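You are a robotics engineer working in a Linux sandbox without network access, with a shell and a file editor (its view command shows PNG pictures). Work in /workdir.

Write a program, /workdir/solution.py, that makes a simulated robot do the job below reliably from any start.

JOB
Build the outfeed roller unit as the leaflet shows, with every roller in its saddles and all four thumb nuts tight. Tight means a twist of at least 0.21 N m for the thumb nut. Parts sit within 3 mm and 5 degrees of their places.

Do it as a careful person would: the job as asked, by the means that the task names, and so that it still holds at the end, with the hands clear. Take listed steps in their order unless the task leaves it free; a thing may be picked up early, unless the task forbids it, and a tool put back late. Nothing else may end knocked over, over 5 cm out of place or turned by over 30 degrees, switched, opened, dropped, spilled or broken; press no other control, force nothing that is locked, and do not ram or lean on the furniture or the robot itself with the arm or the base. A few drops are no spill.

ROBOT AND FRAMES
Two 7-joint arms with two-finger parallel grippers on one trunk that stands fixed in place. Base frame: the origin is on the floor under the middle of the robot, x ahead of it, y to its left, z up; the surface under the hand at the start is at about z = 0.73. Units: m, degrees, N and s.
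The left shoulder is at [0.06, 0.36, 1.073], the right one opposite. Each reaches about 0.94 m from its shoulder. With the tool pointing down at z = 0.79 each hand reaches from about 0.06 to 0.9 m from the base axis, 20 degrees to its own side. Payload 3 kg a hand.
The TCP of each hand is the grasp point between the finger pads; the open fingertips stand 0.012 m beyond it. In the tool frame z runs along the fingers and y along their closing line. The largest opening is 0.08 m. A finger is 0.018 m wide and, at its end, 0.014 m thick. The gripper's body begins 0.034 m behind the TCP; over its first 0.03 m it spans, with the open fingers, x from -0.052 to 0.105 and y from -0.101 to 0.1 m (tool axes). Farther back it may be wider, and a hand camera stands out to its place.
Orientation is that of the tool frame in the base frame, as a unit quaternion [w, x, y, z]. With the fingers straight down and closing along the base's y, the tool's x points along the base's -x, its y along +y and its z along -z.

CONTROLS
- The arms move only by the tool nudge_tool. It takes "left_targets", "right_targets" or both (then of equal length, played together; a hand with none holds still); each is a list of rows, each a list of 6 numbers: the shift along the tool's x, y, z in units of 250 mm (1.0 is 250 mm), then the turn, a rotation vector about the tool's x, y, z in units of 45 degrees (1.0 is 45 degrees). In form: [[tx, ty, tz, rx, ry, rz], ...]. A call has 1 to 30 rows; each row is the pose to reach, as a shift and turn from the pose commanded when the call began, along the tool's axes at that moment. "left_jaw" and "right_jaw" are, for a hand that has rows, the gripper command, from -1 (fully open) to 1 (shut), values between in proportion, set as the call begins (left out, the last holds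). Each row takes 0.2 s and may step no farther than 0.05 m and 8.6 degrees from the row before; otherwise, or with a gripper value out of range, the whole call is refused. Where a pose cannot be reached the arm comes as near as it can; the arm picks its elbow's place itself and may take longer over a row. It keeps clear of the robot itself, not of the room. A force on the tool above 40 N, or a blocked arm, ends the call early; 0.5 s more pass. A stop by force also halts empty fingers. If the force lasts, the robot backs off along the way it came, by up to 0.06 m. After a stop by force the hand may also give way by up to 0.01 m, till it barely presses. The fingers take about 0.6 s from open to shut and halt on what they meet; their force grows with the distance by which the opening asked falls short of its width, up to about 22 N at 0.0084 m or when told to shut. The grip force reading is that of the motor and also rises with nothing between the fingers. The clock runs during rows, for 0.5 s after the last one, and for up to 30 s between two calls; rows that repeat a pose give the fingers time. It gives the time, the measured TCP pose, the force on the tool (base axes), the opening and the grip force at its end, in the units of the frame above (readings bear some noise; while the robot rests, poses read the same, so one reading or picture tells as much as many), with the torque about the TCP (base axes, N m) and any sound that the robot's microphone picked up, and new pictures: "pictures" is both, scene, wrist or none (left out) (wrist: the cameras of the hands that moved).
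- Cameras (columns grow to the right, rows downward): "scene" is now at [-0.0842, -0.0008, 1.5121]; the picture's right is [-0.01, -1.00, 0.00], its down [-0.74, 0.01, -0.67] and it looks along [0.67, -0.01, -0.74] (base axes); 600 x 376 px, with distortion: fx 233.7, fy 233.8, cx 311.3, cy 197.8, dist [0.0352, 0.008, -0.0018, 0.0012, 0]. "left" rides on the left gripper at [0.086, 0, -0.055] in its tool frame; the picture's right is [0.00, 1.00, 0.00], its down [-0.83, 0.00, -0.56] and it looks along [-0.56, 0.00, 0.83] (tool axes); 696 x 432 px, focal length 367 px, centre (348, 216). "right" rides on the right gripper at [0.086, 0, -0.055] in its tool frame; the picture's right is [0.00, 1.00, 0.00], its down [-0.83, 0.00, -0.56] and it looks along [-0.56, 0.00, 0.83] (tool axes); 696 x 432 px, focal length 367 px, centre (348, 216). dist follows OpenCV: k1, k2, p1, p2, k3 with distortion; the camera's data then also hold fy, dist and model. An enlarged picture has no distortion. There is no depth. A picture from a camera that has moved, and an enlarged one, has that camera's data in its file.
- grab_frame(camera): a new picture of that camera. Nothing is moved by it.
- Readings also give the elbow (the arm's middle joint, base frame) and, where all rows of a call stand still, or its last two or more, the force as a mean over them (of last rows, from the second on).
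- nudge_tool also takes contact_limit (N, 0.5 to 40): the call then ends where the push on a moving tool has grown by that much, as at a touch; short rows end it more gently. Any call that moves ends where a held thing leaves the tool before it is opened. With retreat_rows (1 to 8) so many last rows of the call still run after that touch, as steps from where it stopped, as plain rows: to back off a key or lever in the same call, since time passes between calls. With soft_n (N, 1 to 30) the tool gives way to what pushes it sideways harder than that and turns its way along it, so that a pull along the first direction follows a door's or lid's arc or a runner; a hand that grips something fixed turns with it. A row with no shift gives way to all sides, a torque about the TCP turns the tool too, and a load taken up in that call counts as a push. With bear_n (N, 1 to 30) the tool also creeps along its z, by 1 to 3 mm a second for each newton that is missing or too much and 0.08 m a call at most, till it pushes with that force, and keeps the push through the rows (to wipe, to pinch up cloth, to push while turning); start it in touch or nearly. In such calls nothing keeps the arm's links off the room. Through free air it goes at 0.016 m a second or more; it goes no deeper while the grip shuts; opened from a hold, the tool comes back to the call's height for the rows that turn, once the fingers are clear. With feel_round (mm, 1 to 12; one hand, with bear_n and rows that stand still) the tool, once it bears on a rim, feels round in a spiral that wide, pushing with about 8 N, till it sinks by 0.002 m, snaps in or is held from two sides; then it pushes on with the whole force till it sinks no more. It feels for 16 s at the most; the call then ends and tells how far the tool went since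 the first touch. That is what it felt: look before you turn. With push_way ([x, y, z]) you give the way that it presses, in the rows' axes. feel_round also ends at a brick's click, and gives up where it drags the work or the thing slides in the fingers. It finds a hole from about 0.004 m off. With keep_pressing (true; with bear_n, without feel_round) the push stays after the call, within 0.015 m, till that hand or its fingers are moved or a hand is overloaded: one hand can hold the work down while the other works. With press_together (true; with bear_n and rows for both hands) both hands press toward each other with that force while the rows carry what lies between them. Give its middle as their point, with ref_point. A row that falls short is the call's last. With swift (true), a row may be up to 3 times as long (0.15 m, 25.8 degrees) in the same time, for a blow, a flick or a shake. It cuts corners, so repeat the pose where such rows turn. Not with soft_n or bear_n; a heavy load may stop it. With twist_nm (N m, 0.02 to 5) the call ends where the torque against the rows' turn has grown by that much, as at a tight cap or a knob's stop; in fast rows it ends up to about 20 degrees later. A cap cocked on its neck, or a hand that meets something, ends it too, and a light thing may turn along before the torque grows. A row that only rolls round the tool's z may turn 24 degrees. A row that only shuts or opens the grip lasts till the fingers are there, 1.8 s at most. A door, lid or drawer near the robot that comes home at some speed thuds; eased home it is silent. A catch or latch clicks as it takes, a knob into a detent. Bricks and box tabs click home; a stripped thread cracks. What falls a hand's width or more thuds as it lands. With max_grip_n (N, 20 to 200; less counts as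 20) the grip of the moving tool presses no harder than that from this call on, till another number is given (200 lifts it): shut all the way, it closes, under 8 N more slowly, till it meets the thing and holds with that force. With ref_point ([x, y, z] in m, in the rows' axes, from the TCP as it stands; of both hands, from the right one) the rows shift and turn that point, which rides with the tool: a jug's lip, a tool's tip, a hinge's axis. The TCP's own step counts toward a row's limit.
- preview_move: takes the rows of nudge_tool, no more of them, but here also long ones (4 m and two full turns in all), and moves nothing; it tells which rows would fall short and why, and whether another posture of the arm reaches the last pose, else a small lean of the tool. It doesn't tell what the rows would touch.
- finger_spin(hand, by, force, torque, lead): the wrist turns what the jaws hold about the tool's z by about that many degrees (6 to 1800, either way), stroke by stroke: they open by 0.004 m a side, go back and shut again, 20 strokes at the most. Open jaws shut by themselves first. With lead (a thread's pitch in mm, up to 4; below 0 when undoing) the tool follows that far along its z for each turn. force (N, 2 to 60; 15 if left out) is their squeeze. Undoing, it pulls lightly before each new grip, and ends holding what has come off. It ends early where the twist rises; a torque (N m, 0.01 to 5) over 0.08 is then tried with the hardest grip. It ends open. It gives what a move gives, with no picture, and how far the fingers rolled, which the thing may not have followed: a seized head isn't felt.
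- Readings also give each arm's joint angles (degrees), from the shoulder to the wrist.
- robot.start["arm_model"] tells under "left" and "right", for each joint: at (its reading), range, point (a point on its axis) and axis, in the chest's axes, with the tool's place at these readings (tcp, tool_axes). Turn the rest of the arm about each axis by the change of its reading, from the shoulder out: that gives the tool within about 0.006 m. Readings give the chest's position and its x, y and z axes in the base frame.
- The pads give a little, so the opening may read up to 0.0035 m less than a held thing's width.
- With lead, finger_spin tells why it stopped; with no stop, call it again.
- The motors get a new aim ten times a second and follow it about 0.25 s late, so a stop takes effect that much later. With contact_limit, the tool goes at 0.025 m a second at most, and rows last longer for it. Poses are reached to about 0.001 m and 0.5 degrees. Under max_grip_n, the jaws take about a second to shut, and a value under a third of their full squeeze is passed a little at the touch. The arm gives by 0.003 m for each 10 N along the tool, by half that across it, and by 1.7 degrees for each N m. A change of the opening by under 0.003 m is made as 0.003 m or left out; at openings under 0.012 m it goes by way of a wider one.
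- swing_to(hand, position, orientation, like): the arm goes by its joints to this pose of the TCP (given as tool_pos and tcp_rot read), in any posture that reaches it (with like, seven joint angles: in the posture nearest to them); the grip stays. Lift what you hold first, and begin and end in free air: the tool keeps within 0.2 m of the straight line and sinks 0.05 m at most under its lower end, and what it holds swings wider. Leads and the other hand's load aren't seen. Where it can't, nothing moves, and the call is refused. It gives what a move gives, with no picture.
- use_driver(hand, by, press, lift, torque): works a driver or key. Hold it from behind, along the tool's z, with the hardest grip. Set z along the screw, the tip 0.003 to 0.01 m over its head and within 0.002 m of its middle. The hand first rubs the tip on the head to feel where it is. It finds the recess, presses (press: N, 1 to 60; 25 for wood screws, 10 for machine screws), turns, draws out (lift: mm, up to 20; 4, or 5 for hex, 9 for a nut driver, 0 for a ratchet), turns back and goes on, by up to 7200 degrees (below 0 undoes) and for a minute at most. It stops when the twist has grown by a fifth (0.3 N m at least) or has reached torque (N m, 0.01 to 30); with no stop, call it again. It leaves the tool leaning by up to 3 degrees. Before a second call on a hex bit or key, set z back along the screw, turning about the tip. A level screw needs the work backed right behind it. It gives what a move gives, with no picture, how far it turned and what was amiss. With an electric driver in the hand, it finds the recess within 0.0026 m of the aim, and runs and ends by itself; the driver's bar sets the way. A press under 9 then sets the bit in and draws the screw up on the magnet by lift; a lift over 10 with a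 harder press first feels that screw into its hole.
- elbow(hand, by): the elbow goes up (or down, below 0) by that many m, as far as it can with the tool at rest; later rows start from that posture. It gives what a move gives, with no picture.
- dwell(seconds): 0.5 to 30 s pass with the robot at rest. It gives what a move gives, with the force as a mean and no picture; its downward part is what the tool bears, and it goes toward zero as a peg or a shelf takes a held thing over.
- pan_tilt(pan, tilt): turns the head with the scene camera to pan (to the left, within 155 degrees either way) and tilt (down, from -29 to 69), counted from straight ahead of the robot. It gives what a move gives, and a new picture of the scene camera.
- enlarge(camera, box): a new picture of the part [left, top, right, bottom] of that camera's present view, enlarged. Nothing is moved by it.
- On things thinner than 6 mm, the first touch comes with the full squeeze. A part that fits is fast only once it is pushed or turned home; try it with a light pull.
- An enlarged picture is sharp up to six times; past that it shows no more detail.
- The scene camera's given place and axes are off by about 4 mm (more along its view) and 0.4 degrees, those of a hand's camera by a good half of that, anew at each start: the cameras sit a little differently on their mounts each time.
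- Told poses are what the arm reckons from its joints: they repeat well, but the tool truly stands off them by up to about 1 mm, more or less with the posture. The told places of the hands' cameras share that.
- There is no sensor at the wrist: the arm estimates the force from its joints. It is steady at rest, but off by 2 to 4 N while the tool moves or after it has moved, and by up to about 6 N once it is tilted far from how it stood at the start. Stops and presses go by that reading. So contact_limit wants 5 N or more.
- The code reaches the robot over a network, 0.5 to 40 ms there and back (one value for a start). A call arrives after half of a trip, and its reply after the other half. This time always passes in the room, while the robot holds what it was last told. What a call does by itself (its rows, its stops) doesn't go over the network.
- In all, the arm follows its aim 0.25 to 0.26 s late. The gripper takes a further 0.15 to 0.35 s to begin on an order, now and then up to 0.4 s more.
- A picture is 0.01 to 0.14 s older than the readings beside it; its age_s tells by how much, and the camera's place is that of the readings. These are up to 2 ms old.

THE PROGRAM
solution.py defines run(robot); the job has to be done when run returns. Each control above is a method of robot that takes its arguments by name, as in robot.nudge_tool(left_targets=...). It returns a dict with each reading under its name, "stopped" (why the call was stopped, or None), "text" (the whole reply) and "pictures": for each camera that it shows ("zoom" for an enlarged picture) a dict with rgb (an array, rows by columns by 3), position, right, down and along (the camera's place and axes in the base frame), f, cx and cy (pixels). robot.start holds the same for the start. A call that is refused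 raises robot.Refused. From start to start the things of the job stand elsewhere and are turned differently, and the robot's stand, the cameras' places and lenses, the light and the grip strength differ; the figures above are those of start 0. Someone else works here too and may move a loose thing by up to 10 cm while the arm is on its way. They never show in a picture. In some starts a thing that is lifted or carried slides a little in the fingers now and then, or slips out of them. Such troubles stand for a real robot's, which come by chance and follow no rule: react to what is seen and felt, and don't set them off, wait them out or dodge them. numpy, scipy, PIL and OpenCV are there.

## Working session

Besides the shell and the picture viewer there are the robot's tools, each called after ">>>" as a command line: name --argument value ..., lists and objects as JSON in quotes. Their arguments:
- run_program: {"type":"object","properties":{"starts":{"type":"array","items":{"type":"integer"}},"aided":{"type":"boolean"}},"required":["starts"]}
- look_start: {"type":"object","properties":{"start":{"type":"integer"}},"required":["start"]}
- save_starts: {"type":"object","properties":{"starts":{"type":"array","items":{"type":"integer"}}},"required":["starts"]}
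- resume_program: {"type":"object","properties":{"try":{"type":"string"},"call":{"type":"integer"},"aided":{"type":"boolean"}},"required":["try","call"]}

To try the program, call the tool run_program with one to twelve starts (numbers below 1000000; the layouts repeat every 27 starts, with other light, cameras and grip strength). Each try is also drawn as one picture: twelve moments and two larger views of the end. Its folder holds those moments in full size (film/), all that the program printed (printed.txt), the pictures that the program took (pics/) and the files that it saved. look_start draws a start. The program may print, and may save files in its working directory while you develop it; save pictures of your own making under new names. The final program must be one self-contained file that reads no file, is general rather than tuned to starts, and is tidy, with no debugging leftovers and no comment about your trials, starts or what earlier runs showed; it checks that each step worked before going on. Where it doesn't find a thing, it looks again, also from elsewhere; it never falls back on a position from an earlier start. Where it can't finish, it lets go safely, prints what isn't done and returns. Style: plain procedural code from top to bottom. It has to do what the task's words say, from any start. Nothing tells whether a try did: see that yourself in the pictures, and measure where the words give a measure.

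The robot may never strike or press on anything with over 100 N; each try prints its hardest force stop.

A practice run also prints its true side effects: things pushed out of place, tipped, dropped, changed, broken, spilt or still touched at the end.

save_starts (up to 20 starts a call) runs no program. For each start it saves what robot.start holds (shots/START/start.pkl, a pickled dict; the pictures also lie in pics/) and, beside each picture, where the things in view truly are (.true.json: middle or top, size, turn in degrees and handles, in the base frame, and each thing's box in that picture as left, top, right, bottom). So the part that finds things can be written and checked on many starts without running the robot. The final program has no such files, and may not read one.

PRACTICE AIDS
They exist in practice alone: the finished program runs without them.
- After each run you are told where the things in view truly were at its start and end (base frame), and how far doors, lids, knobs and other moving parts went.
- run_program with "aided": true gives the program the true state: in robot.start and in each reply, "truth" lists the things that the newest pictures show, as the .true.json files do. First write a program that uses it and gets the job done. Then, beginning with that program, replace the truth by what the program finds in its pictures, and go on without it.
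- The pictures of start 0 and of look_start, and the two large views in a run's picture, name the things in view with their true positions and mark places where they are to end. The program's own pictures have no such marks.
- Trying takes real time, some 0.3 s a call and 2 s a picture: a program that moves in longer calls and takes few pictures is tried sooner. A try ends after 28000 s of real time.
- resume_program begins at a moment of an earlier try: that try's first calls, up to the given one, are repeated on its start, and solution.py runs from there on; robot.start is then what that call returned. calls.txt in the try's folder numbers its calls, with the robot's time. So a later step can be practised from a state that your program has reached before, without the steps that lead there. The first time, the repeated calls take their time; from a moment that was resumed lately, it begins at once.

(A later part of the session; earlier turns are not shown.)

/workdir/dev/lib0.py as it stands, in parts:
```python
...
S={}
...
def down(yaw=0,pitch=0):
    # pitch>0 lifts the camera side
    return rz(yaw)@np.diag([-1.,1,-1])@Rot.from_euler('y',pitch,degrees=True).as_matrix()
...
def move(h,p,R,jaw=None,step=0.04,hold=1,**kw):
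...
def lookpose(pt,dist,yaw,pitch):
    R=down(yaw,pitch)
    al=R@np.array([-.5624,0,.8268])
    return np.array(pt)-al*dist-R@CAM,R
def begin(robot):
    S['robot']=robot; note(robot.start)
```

```bash
cd /workdir; d=$(ls -d runs/* | tail -1); echo $d; cut -c1-250 $d/printed.txt; ls $d/pics; cat $d/calls.txt | cut -c1-200
```

```text
runs/003_start0
move left err mm [-0.3  0.4  0.1] deg [-0.11 -0.11  0.11] None t 1.7 real 0.5 [-4.5, -24.7, -8.2, 147.0, -3.9, 57.4, -9.8] [-1.1, -0.3, -0.9]
move right err mm [-16.67 -81.2   12.81] deg [  0.   -11.51   0.  ] None t 3.7 real 1.0 [22.3, 58.7, 9.3, 31.6, 2.8, 109.9, 29.0] [-1.3, 0.1, -2.0]
zoom real 0.28778719902038574
move right err mm [-0.14 -0.1  -0.4 ] deg [-0.11  0.08  0.03] None t 5.8 real 0.9 [20.0, 46.5, 11.5, 82.3, 8.1, 81.9, 26.9] [-2.2, -0.9, -0.2]
zoom real 0.3902170658111572
move right err mm [-0.39 -0.1  -0.06] deg [ 0.11 -0.11  0.  ] None t 7.6 real 0.9 [18.1, 14.4, 6.9, 141.5, -4.0, 24.1, 28.3] [-0.9, -3.5, -2.1]
zoom real 0.2673611640930176
move right err mm [-0.38  0.2   0.2 ] deg [0.18 0.08 0.19] None t 9.3 real 0.8 [10.8, 35.1, 9.6, 105.2, 6.0, 72.4, 16.6] [-3.2, -0.7, -0.8]
zoom real 0.37241458892822266
move right err mm [ 0.86  0.1  -0.69] deg [-0.34  0.   -0.34] None t 11.1 real 0.8 [21.9, 23.2, 7.4, 117.3, -4.9, 39.9, 32.9] [-3.4, -2.8, -0.4]
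zoom real 0.36937928199768066
move right err mm [ 0.46 -0.2  -0.6 ] deg [ 0.32 -0.03  0.26] None t 13.2 real 1.0 [3.7, 33.5, 4.0, 105.4, 2.3, 74.9, 6.1] [-2.0, -0.7, -1.4]
zoom real 0.29148411750793457
move right err mm [ 0.21  0.4  -0.86] deg [ 0.    0.23 -0.11] None t 14.9 real 0.9 [15.1, 37.9, 3.6, 100.2, -3.2, 42.2, 20.5] [-2.9, -2.2, -2.0]
zoom real 0.2785921096801758
[{'name': 'side rail', 'centre': [0.531, 0.06, 0.756], 'size': [0.288, 0.026, 0.034], 'yaw': -90.0, 'tilt': 0, 'foot_top_z': [0.739, 0.773]}, {'name': 'keeper strip', 'centre': [0.66, -0.252, 0.753], 'size': [0.288, 0.022, 0.008], 'yaw': 0.0, 'tilt':
move right err mm [-0.2  0.1  0.1] deg [-0.23 -0.11 -0.11] None t 17.9 real 1.1 [0.0, -26.2, -5.5, 148.5, -3.1, 57.6, -3.2] [-1.7, -0.7, -0.8]
move left err mm [-0.46  0.4  -0.6 ] deg [0.14 0.08 0.08] None t 20.2 real 1.2 [2.5, 41.0, -1.0, 87.0, 1.4, 86.2, 1.1] [-0.3, 0.5, -0.3]
t: 20.2
left_tool_pos: [0.6393, 0.3404, 0.8657]
left_tcp_rot: [-0.293, -0.001, 0.956, 0.001]
left_contact_force: [-0.3, 0.5, -0.3]
left_moment: [0.11, 0.01, -0.07]
left_grip_width: 0.08
left_finger_force: 0.0
left_joint angles: [2.5, 41.0, -1.0, 87.0, 1.4, 86.2, 1.1]
left_elbow: [0.3291, 0.35, 1.258]
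right_tool_pos: [0.4496, -0.3998, 1.0503]
right_tcp_rot: [0.001, 0.001, 1.0, -0.002]
right_contact_force: [-2.4, -1.5, -0.6]
right_moment: [0.07, -0.31, -0.06]
right_grip_width: 0.08
right_finger_force: 0.1
right_joint angles: [0.0, -26.3, -5.6, 148.5, -3.1, 57.6, -3.2]
right_elbow: [-0.0071, -0.3681, 1.3929]
left joints allow a turn about the tool's z of: [240.0, -150.0]
chest position: [0.0, 0.0001, 1.073]
chest axes: [[1.0, -0.0001, 0.0], [0.0001, 1.0, -0.0001], [0.0, 0.0001, 1.0]]
head pan, tilt: [-0.6, 47.9]
000_left.json
000_left.png
000_right.json
000_right.png
000_scene.json
000_scene.png
002_right.json
002_right.png
003_zoom.json
003_zoom.png
004_right.json
004_right.png
006_zoom.json
006_zoom.png
007_right.json
007_right.png
008_zoom.json
008_zoom.png
009_right.json
009_right.png
010_zoom.json
010_zoom.png
011_right.json
011_right.png
013_zoom.json
013_zoom.png
014_right.json
014_right.png
015_zoom.json
015_zoom.png
016_right.json
016_right.png
017_zoom.json
017_zoom.png
018_scene.json
018_scene.png
019_zoom.json
019_zoom.png
021_left.json
021_left.png
1 1.7 s nudge_tool
2 3.7 s nudge_tool
3 3.7 s enlarge
4 5.8 s nudge_tool
5 5.8 s enlarge
6 7.6 s nudge_tool
7 7.6 s enlarge
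8 9.3 s nudge_tool
9 9.3 s enlarge
10 11.1 s nudge_tool
11 11.1 s enlarge
12 13.2 s nudge_tool
13 13.2 s enlarge
14 14.9 s nudge_tool
15 14.9 s enlarge
16 14.9 s grab_frame
17 14.9 s enlarge
18 17.9 s nudge_tool
19 20.2 s nudge_tool
```

```bash
cd /workdir; cat > dev/tile.py <<'E'
import sys,cv2,numpy as np
out=sys.argv[1]; nc=int(sys.argv[2]); fs=sys.argv[3:]
ims=[]
for f in fs:
    im=cv2.imread(f); 
    s=min(696/im.shape[1],432/im.shape[0])
    if abs(s-1)>1e-3: im=cv2.resize(im,None,fx=s,fy=s,interpolation=cv2.INTER_AREA if s<1 else cv2.INTER_CUBIC)
    c=np.zeros((432,696,3),np.uint8); c[:im.shape[0],:im.shape[1]]=im[:432,:696]
    cv2.putText(c,f.split('/')[-1][:-4],(5,15),0,.5,(0,0,255),1); ims.append(c)
while len(ims)%nc: ims.append(ims[0]*0)
cv2.imwrite(out,np.vstack([np.hstack(ims[i:i+nc]) for i in range(0,len(ims),nc)]))
E
cd runs/003_start0/pics; python3 /workdir/dev/tile.py /workdir/v/a.png 2 002_right.png 003_zoom.png 004_right.png 006_zoom.png 007_right.png 008_zoom.png; python3 /workdir/dev/tile.py /workdir/v/b.png 2 009_right.png 010_zoom.png 011_right.png 013_zoom.png 014_right.png 015_zoom.png;  python3 /workdir/dev/tile.py /workdir/v/c.png 2 016_right.png 017_zoom.png 018_scene.png 019_zoom.png 021_left.png; cat 017_zoom.json 016_right.json 019_zoom.json
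```

```text
{"position": [0.605, -0.1496, 0.8895], "right": [0.0019, 1.0, 0.0009], "down": [0.8285, -0.0021, 0.56], "along": [0.56, -0.0004, -0.8285], "f": 1099.9, "cx": 348.0, "cy": 216.0, "age_s": 0.041}{"position": [0.605, -0.1495, 0.8895], "right": [0.0019, 1.0, 0.0009], "down": [0.8285, -0.0021, 0.56], "along": [0.56, -0.0004, -0.8285], "f": 366.6, "cx": 348.0, "cy": 216.0, "age_s": 0.021}{"position": [-0.0842, -0.0009, 1.5121], "right": [-0.0108, -0.9999, -0.0001], "down": [-0.7417, 0.0081, -0.6707], "along": [0.6707, -0.0072, -0.7417], "f": 739.1, "cx": 163.8, "cy": 306.4, "age_s": 0.038}
```

View /workdir/v/a.png

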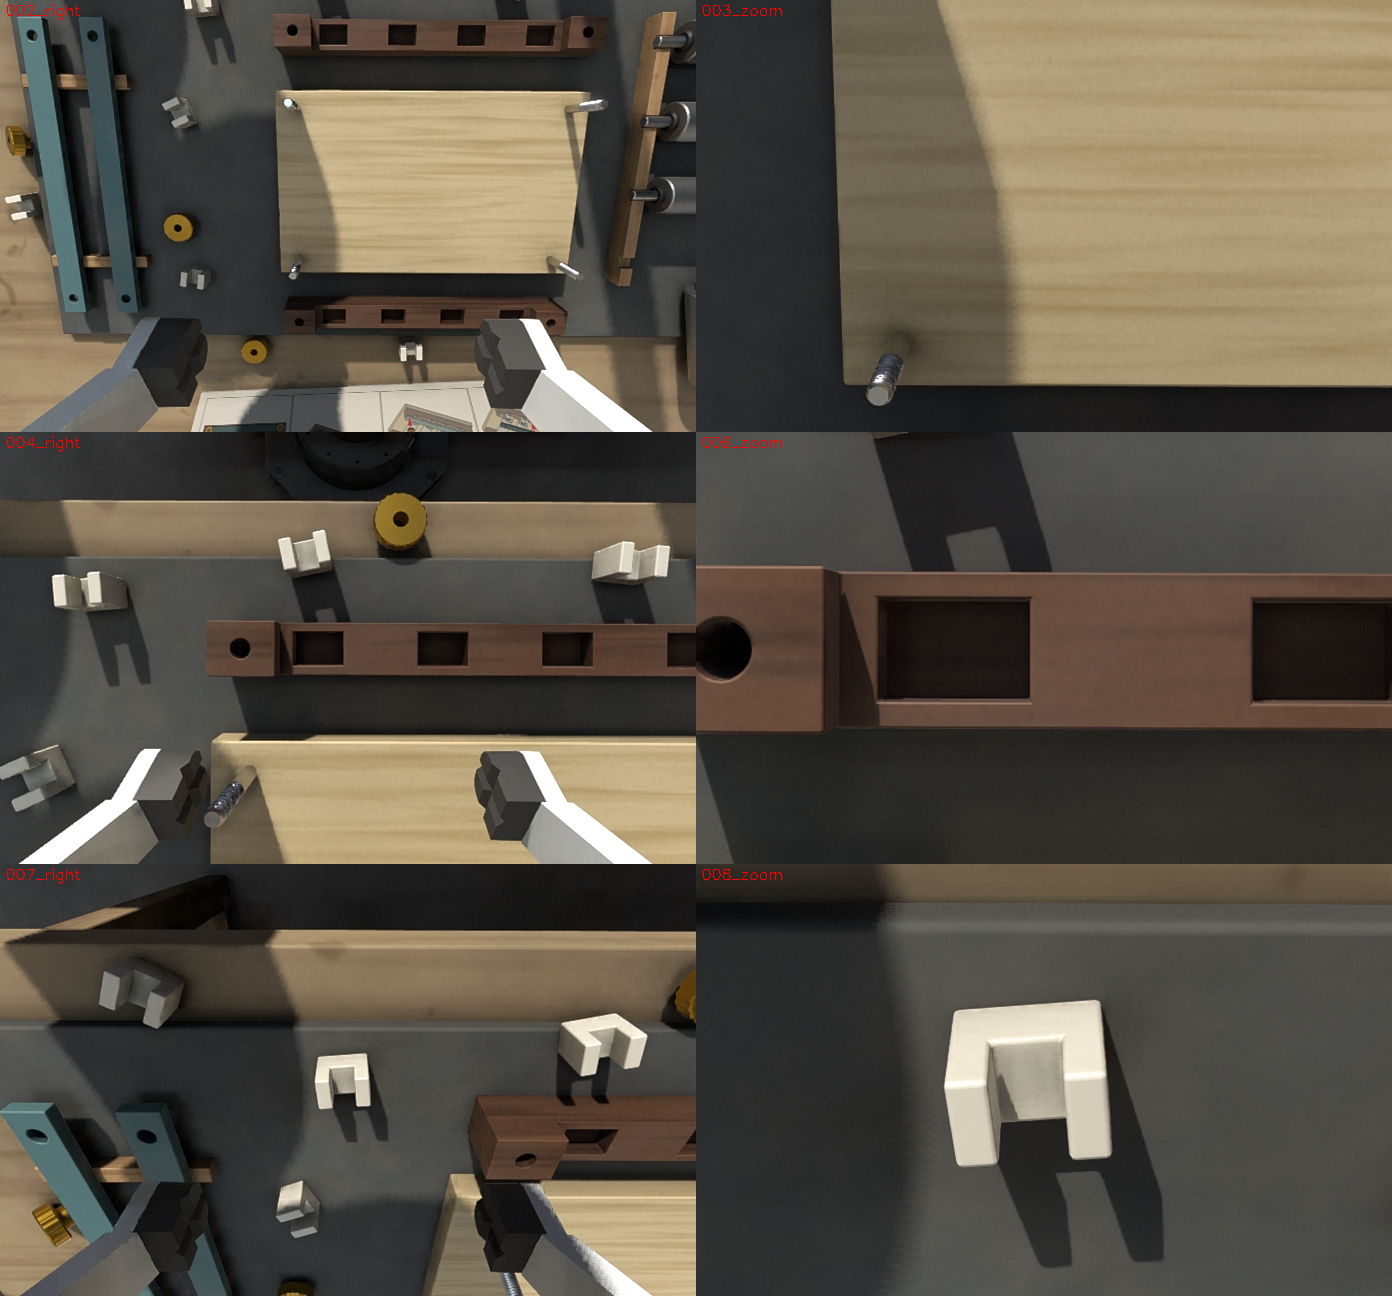

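View /workdir/v/b.png

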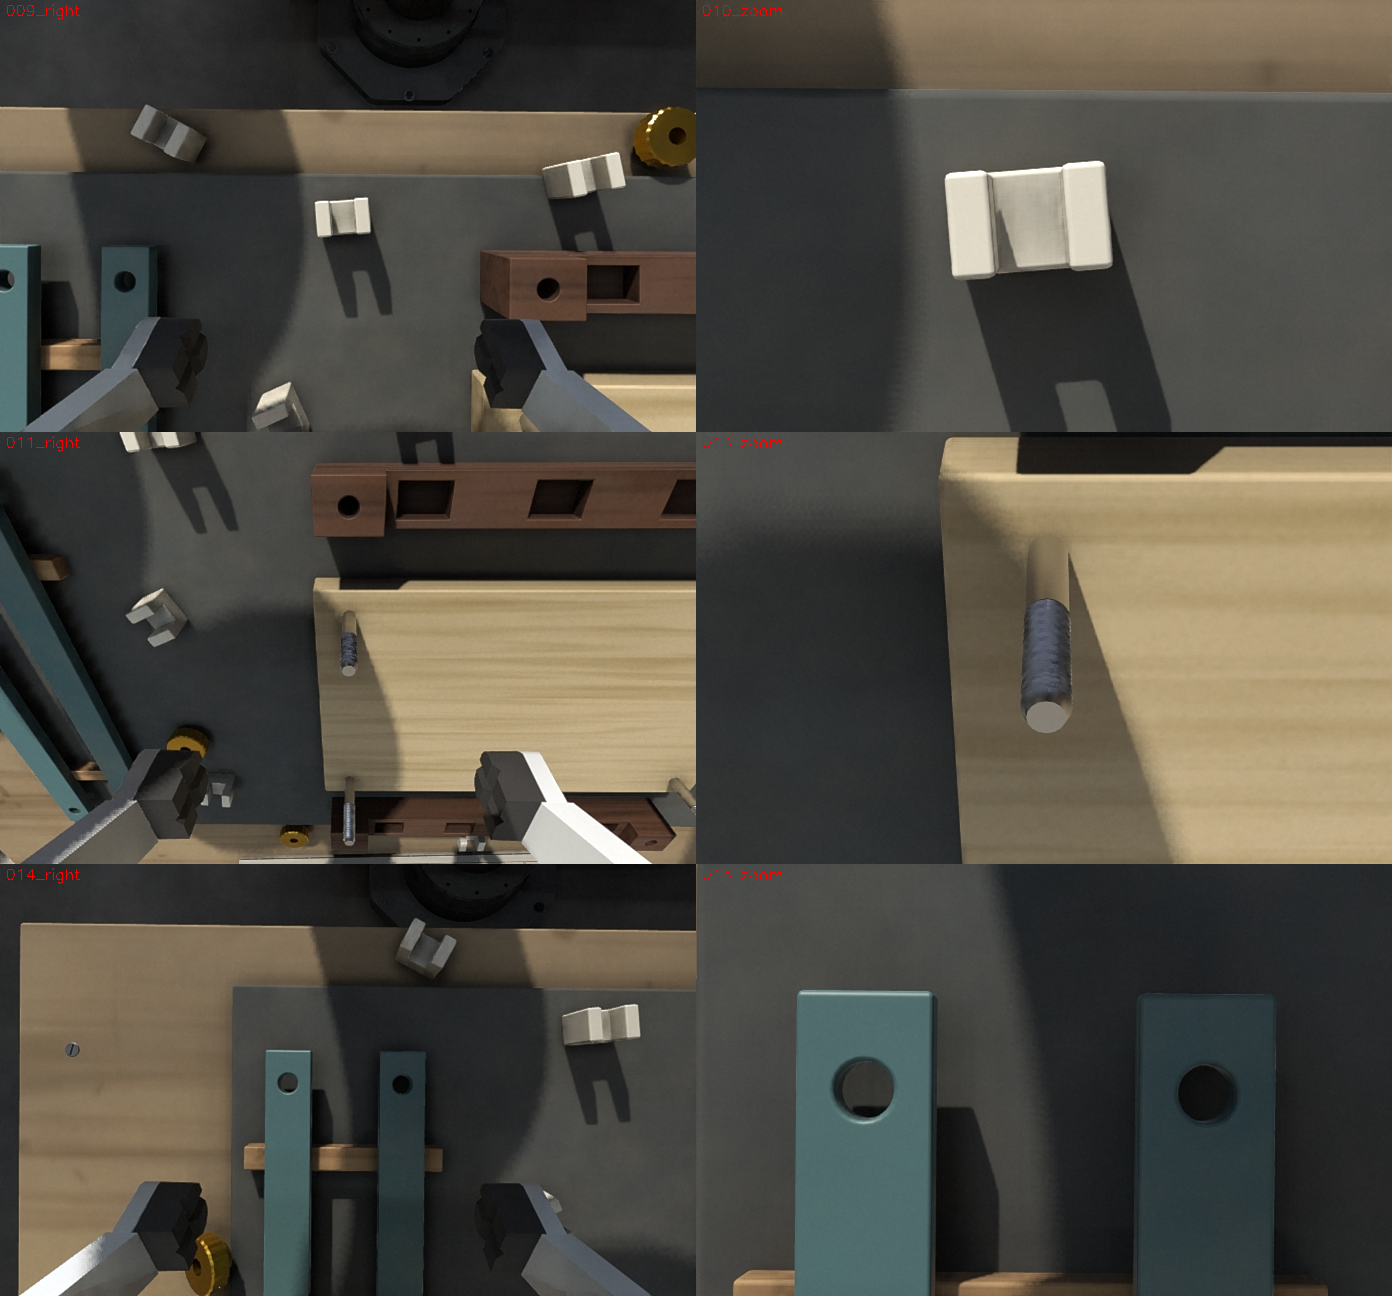

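View /workdir/v/c.png

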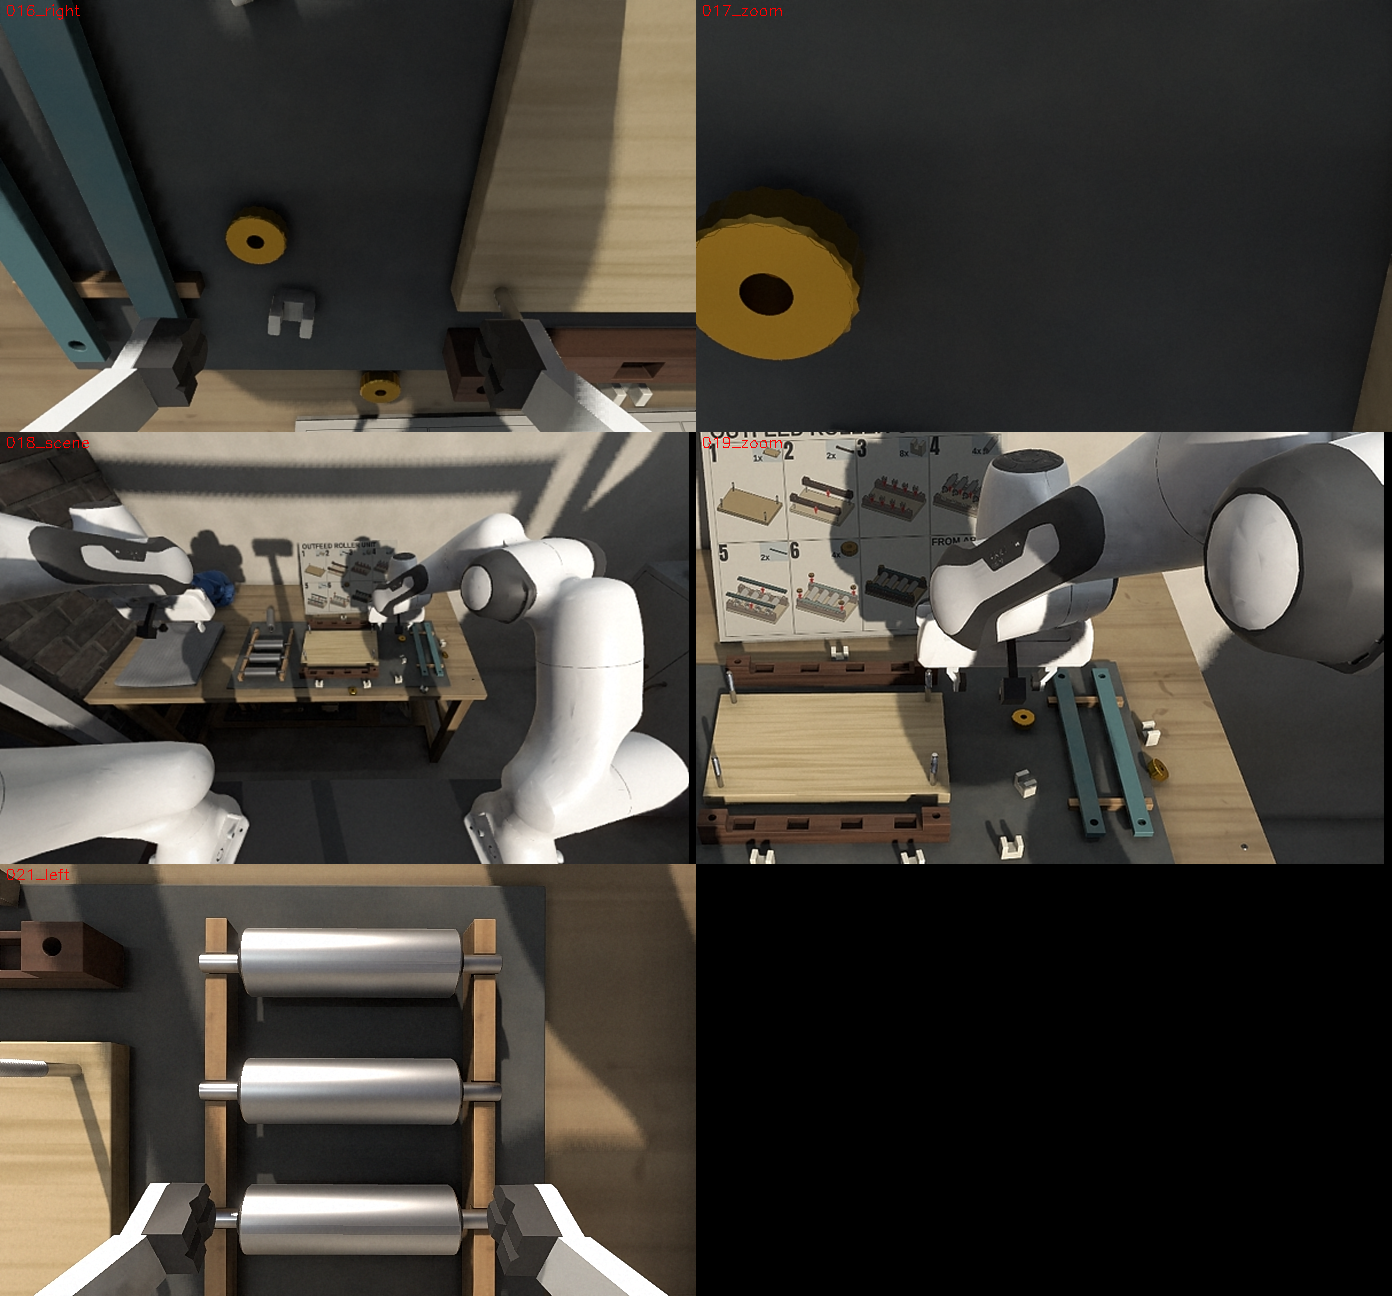

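```bash
cd /workdir; cat >> dev/lib0.py <<'E'
def zoom(cam,pic,pt,k):
    v=np.array(pt)-pic['position']; z=v@pic['along']
    u=pic['cx']+pic['f']*(v@pic['right'])/z; w=pic['cy']+pic['f']*(v@pic['down'])/z
    H,W=pic['rgb'].shape[:2]
    a,b=W/k/2,H/k/2
    u=np.clip(u,a,W-a); w=np.clip(w,b,H-b)
    return S['robot'].enlarge(camera=cam,box=[int(round(u-a)),int(round(w-b)),int(round(u+a)),int(round(w+b))])['pictures']['zoom']
E
cat > /tmp/e.py <<'E'
def run(robot):
    begin(robot)
    move('left',[.45,.45,1.05],down())
    # leaflet
    p,R=lookpose([.93,0.02,.86],.27,0,-25)
    r=move('right',p,R,pictures='wrist')
    pic=r['pictures']['right']
    for b in ([150,20,400,230],[330,20,580,230],[150,190,400,400],[330,190,580,400]): robot.enlarge(camera='right',box=b)
    move('right',[.5,-.15,1.0],down())
    # gripper seen by other hand
    for yaw in (0,90,180):
      move('right',[.5,-.15,1.0],down(yaw*-1 if yaw<100 else -135))
      p,R=lookpose([.5,-.15,1.04],.36,-90,-56)
      r=move('left',p,R,pictures='wrist')
      zoom('left',r['pictures']['left'],[.5,-.15,1.0],4)
    move('right',[.5,-.15,1.0],down(-90),jaw=1,hold=5)
    zoom('left',r['pictures']['left'],[.5,-.15,1.0],6)
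    robot.enlarge(camera='right',box=[232,288,464,432])
    move('right',[.5,-.15,1.0],down(0),jaw=0.4,hold=5)
    zoom('left',r['pictures']['left'],[.5,-.15,1.0],6)
    robot.enlarge(camera='right',box=[232,288,464,432])
    move('left',[.45,.45,1.05],down())
    for pt,d,yaw,pitch in [([.465,0.01,.738],.2,0,-30),([.465,0.01,.738],.2,40,-30),([.6,-.07,.78],.25,0,-25),([.6,-.07,.78],.25,90,-25)]:
        p,R=lookpose(pt,d,yaw,pitch)
        r=move('right',p,R,pictures='wrist')
        zoom('right',r['pictures']['right'],pt,4)
E
cat dev/lib0.py /tmp/e.py > solution.py
```

```text
(no output)
```

>>> run_program --starts '[0]'

```text
start 0: the program ran to its end; ended at 40 s after 31 calls; force stops 0; side effects: none; picture: runs/004_start0/film.png
truly, at the start (base frame, m): side rail middle [0.531, 0.06, 0.756], turned -90.0 degrees; keeper strip middle [0.66, -0.252, 0.753], turned 0.0 degrees; side rail middle [0.805, 0.06, 0.756], turned -90.0 degrees; keeper strip middle [0.66, -0.307, 0.753], turned 0.0 degrees; nylon saddle middle [0.462, -0.239, 0.741], turned 62.0 degrees; nylon saddle middle [0.502, -0.153, 0.75], turned -85.0 degrees; nylon saddle middle [0.486, 0.129, 0.75], turned 84.0 degrees; nylon saddle middle [0.692, -0.355, 0.741], turned -169.0 degrees; nylon saddle middle [0.482, -0.04, 0.75], turned 102.0 degrees; nylon saddle middle [0.854, 0.052, 0.741], turned 93.0 degrees; nylon saddle middle [0.766, -0.179, 0.75], turned 81.0 degrees; nylon saddle middle [0.599, -0.181, 0.75], turned 25.0 degrees; steel roller middle [0.535, 0.341, 0.759], turned 0.0 degrees; steel roller middle [0.605, 0.341, 0.759], turned 0.0 degrees; steel roller middle [0.675, 0.341, 0.759], turned 0.0 degrees; steel roller middle [0.83, 0.37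, 0.757], turned -77.0 degrees
truly, at the end (base frame, m): side rail middle [0.531, 0.06, 0.756], turned -90.0 degrees; side rail middle [0.805, 0.06, 0.756], turned -90.0 degrees; keeper strip middle [0.66, -0.307, 0.753], turned 0.0 degrees; nylon saddle middle [0.502, -0.153, 0.75], turned -85.0 degrees; nylon saddle middle [0.486, 0.129, 0.75], turned 84.0 degrees; nylon saddle middle [0.692, -0.355, 0.741], turned -169.0 degrees; nylon saddle middle [0.482, -0.04, 0.75], turned 102.0 degrees; nylon saddle middle [0.854, 0.052, 0.741], turned 93.0 degrees; nylon saddle middle [0.766, -0.179, 0.75], turned 81.0 degrees; nylon saddle middle [0.599, -0.181, 0.75], turned 25.0 degrees; steel roller middle [0.535, 0.341, 0.759], turned 0.0 degrees; steel roller middle [0.605, 0.341, 0.759], turned 0.0 degrees; steel roller middle [0.675, 0.341, 0.759], turned 0.0 degrees; steel roller middle [0.83, 0.37, 0.757], turned -77.0 degrees; thumb nut middle [0.461, 0.01, 0.737], turned -169.0 degrees; thumb nut middle [0.712, -0.192, 0.746], turned -70.0 degrees
move left err mm [-1.1  0.1 -0.3] deg [-0.11 -0.11  0.11] None t 1.8 real 0.6 [-4.5, -24.8, -8.2, 147.2, -3.9, 57.4, -9.8] [-1.1, -0.1, -0.7]
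move right err mm [-0.22 -0.4  -0.35] deg [0.   0.04 0.  ] None t 4.0 real 1.0 [28.4, 47.5, 0.7, 66.8, -17.5, 44.8, 39.0] [-0.5, -2.1, 0.7]
move right err mm [0.3 0.1 0.4] deg [-0.11  0.11  0.11] None t 6.6 real 0.7 [19.5, -4.9, 6.0, 135.5, 0.6, 49.5, 25.0] [0.1, -1.3, 0.6]
move right err mm [-0.1  0.1  0.2] deg [-0.23  0.23  0.23] None t 7.5 real 0.5 [19.5, -4.9, 6.0, 135.5, 0.6, 49.6, 25.0] [-1.5, -0.8, -0.7]
move left err mm [-0.1  -0.59 -0.53] deg [ 0.19 -0.08 -0.14] None t 10.8 real 1.8 [55.8, -14.5, -38.5, 139.7, 61.5, 51.6, -113.9] [-1.3, -0.7, -1.0]
move right err mm [-0.4 -0.3 -0.5] deg [ 0.49 -0.49 -0.16] None t 13.9 real 0.8 [14.9, -5.4, 10.5, 136.3, 1.7, 48.3, 114.4] [-3.0, -0.6, -0.4]
move left err mm [-0.2  -0.19 -0.43] deg [ 0.19  0.   -0.  ] None t 14.8 real 0.8 [55.7, -14.6, -38.5, 139.7, 61.5, 51.6, -113.8] [-1.7, -0.4, -0.6]
move right err mm [-0.1  0.6 -0.1] deg [-0.04  0.11 -0.23] None t 19.5 real 1.2 [-68.4, -69.1, 77.6, 129.8, 66.1, 85.7, 115.7] [-2.5, -0.7, -1.1]
move left err mm [-0.1   0.01  0.67] deg [-0.39 -0.   -0.  ] None t 20.4 real 0.9 [55.7, -14.7, -38.7, 139.7, 62.0, 51.9, -114.2] [-1.6, -0.3, -0.9]
move right err mm [ 0.7 -0.3 -0.3] deg [-0.08  0.08  0.16] None t 23.1 real 0.7 [-67.1, -62.8, 78.8, 130.2, 62.1, 80.7, 72.2] [-3.8, -2.4, -0.4]
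move right err mm [-0.4  0.   0.1] deg [ 0.23  0.   -0.11] None t 27.1 real 1.2 [-62.9, -47.0, 80.3, 131.9, 51.0, 68.7, -10.9] [-0.8, -0.2, -1.1]
move left err mm [ 0.3 -0.3  0.4] deg [0.23 0.   0.11] None t 30.5 real 1.0 [-4.9, -24.7, -7.6, 147.1, -4.0, 57.4, -9.6] [-1.3, -0.4, 0.6]
move right err mm [ 0.11 -1.   -1.13] deg [-0.33  0.09 -0.09] None t 32.6 real 1.0 [-43.3, -67.3, 114.1, 138.3, 88.0, 27.6, 5.5] [-1.7, -2.1, 0.9]
move right err mm [-0.46  0.01  0.47] deg [-0.04 -0.52  0.15] None t 34.5 real 1.1 [-45.8, -67.8, 108.3, 146.5, 124.5, 45.4, -69.3] [-2.7, 1.1, -0.5]
move right err mm [ 1.2  -0.8  -0.41] deg [-0.2   0.51 -0.16] None t 36.5 real 1.0 [-55.1, -65.7, 99.6, 138.5, 85.5, 41.7, -12.6] [-0.6, 0.2, -0.4]
move right err mm [ 0.3   0.5  -1.11] deg [ 0.24 -0.15  0.3 ] None t 39.6 real 1.3 [-99.0, -54.5, 102.3, 121.2, 85.1, 77.4, -127.7] [-5.0, -0.1, -2.3]
```

```bash
cd /workdir; d=$(ls -d runs/* | tail -1); echo $d; cut -c1-250 $d/printed.txt; ls $d/pics/*.png
```

```text
runs/004_start0
move left err mm [-1.1  0.1 -0.3] deg [-0.11 -0.11  0.11] None t 1.8 real 0.6 [-4.5, -24.8, -8.2, 147.2, -3.9, 57.4, -9.8] [-1.1, -0.1, -0.7]
move right err mm [-0.22 -0.4  -0.35] deg [0.   0.04 0.  ] None t 4.0 real 1.0 [28.4, 47.5, 0.7, 66.8, -17.5, 44.8, 39.0] [-0.5, -2.1, 0.7]
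move right err mm [0.3 0.1 0.4] deg [-0.11  0.11  0.11] None t 6.6 real 0.7 [19.5, -4.9, 6.0, 135.5, 0.6, 49.5, 25.0] [0.1, -1.3, 0.6]
move right err mm [-0.1  0.1  0.2] deg [-0.23  0.23  0.23] None t 7.5 real 0.5 [19.5, -4.9, 6.0, 135.5, 0.6, 49.6, 25.0] [-1.5, -0.8, -0.7]
move left err mm [-0.1  -0.59 -0.53] deg [ 0.19 -0.08 -0.14] None t 10.8 real 1.8 [55.8, -14.5, -38.5, 139.7, 61.5, 51.6, -113.9] [-1.3, -0.7, -1.0]
move right err mm [-0.4 -0.3 -0.5] deg [ 0.49 -0.49 -0.16] None t 13.9 real 0.8 [14.9, -5.4, 10.5, 136.3, 1.7, 48.3, 114.4] [-3.0, -0.6, -0.4]
move left err mm [-0.2  -0.19 -0.43] deg [ 0.19  0.   -0.  ] None t 14.8 real 0.8 [55.7, -14.6, -38.5, 139.7, 61.5, 51.6, -113.8] [-1.7, -0.4, -0.6]
move right err mm [-0.1  0.6 -0.1] deg [-0.04  0.11 -0.23] None t 19.5 real 1.2 [-68.4, -69.1, 77.6, 129.8, 66.1, 85.7, 115.7] [-2.5, -0.7, -1.1]
move left err mm [-0.1   0.01  0.67] deg [-0.39 -0.   -0.  ] None t 20.4 real 0.9 [55.7, -14.7, -38.7, 139.7, 62.0, 51.9, -114.2] [-1.6, -0.3, -0.9]
move right err mm [ 0.7 -0.3 -0.3] deg [-0.08  0.08  0.16] None t 23.1 real 0.7 [-67.1, -62.8, 78.8, 130.2, 62.1, 80.7, 72.2] [-3.8, -2.4, -0.4]
move right err mm [-0.4  0.   0.1] deg [ 0.23  0.   -0.11] None t 27.1 real 1.2 [-62.9, -47.0, 80.3, 131.9, 51.0, 68.7, -10.9] [-0.8, -0.2, -1.1]
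move left err mm [ 0.3 -0.3  0.4] deg [0.23 0.   0.11] None t 30.5 real 1.0 [-4.9, -24.7, -7.6, 147.1, -4.0, 57.4, -9.6] [-1.3, -0.4, 0.6]
move right err mm [ 0.11 -1.   -1.13] deg [-0.33  0.09 -0.09] None t 32.6 real 1.0 [-43.3, -67.3, 114.1, 138.3, 88.0, 27.6, 5.5] [-1.7, -2.1, 0.9]
move right err mm [-0.46  0.01  0.47] deg [-0.04 -0.52  0.15] None t 34.5 real 1.1 [-45.8, -67.8, 108.3, 146.5, 124.5, 45.4, -69.3] [-2.7, 1.1, -0.5]
move right err mm [ 1.2  -0.8  -0.41] deg [-0.2   0.51 -0.16] None t 36.5 real 1.0 [-55.1, -65.7, 99.6, 138.5, 85.5, 41.7, -12.6] [-0.6, 0.2, -0.4]
move right err mm [ 0.3   0.5  -1.11] deg [ 0.24 -0.15  0.3 ] None t 39.6 real 1.3 [-99.0, -54.5, 102.3, 121.2, 85.1, 77.4, -127.7] [-5.0, -0.1, -2.3]
runs/004_start0/pics/000_left.png
runs/004_start0/pics/000_right.png
runs/004_start0/pics/000_scene.png
runs/004_start0/pics/002_right.png
runs/004_start0/pics/003_zoom.png
runs/004_start0/pics/004_zoom.png
runs/004_start0/pics/005_zoom.png
runs/004_start0/pics/006_zoom.png
runs/004_start0/pics/010_left.png
runs/004_start0/pics/011_zoom.png
runs/004_start0/pics/014_left.png
runs/004_start0/pics/015_zoom.png
runs/004_start0/pics/018_left.png
runs/004_start0/pics/019_zoom.png
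runs/004_start0/pics/021_zoom.png
runs/004_start0/pics/022_zoom.png
runs/004_start0/pics/025_zoom.png
runs/004_start0/pics/026_zoom.png
runs/004_start0/pics/028_right.png
runs/004_start0/pics/030_zoom.png
runs/004_start0/pics/031_right.png
runs/004_start0/pics/032_zoom.png
runs/004_start0/pics/033_right.png
runs/004_start0/pics/034_zoom.png
runs/004_start0/pics/035_right.png
runs/004_start0/pics/037_zoom.png
```

```bash
cd /workdir/runs/004_start0/pics; T="python3 /workdir/dev/tile.py"; $T /workdir/v/a.png 2 002_right.png 003_zoom.png 004_zoom.png 005_zoom.png 006_zoom.png; $T /workdir/v/b.png 2 010_left.png 011_zoom.png 014_left.png 015_zoom.png 021_zoom.png 022_zoom.png 025_zoom.png 026_zoom.png;  $T /workdir/v/c.png 2 028_right.png 030_zoom.png 031_right.png 032_zoom.png 033_right.png 034_zoom.png 035_right.png 037_zoom.png
```

```text
(no output)
```

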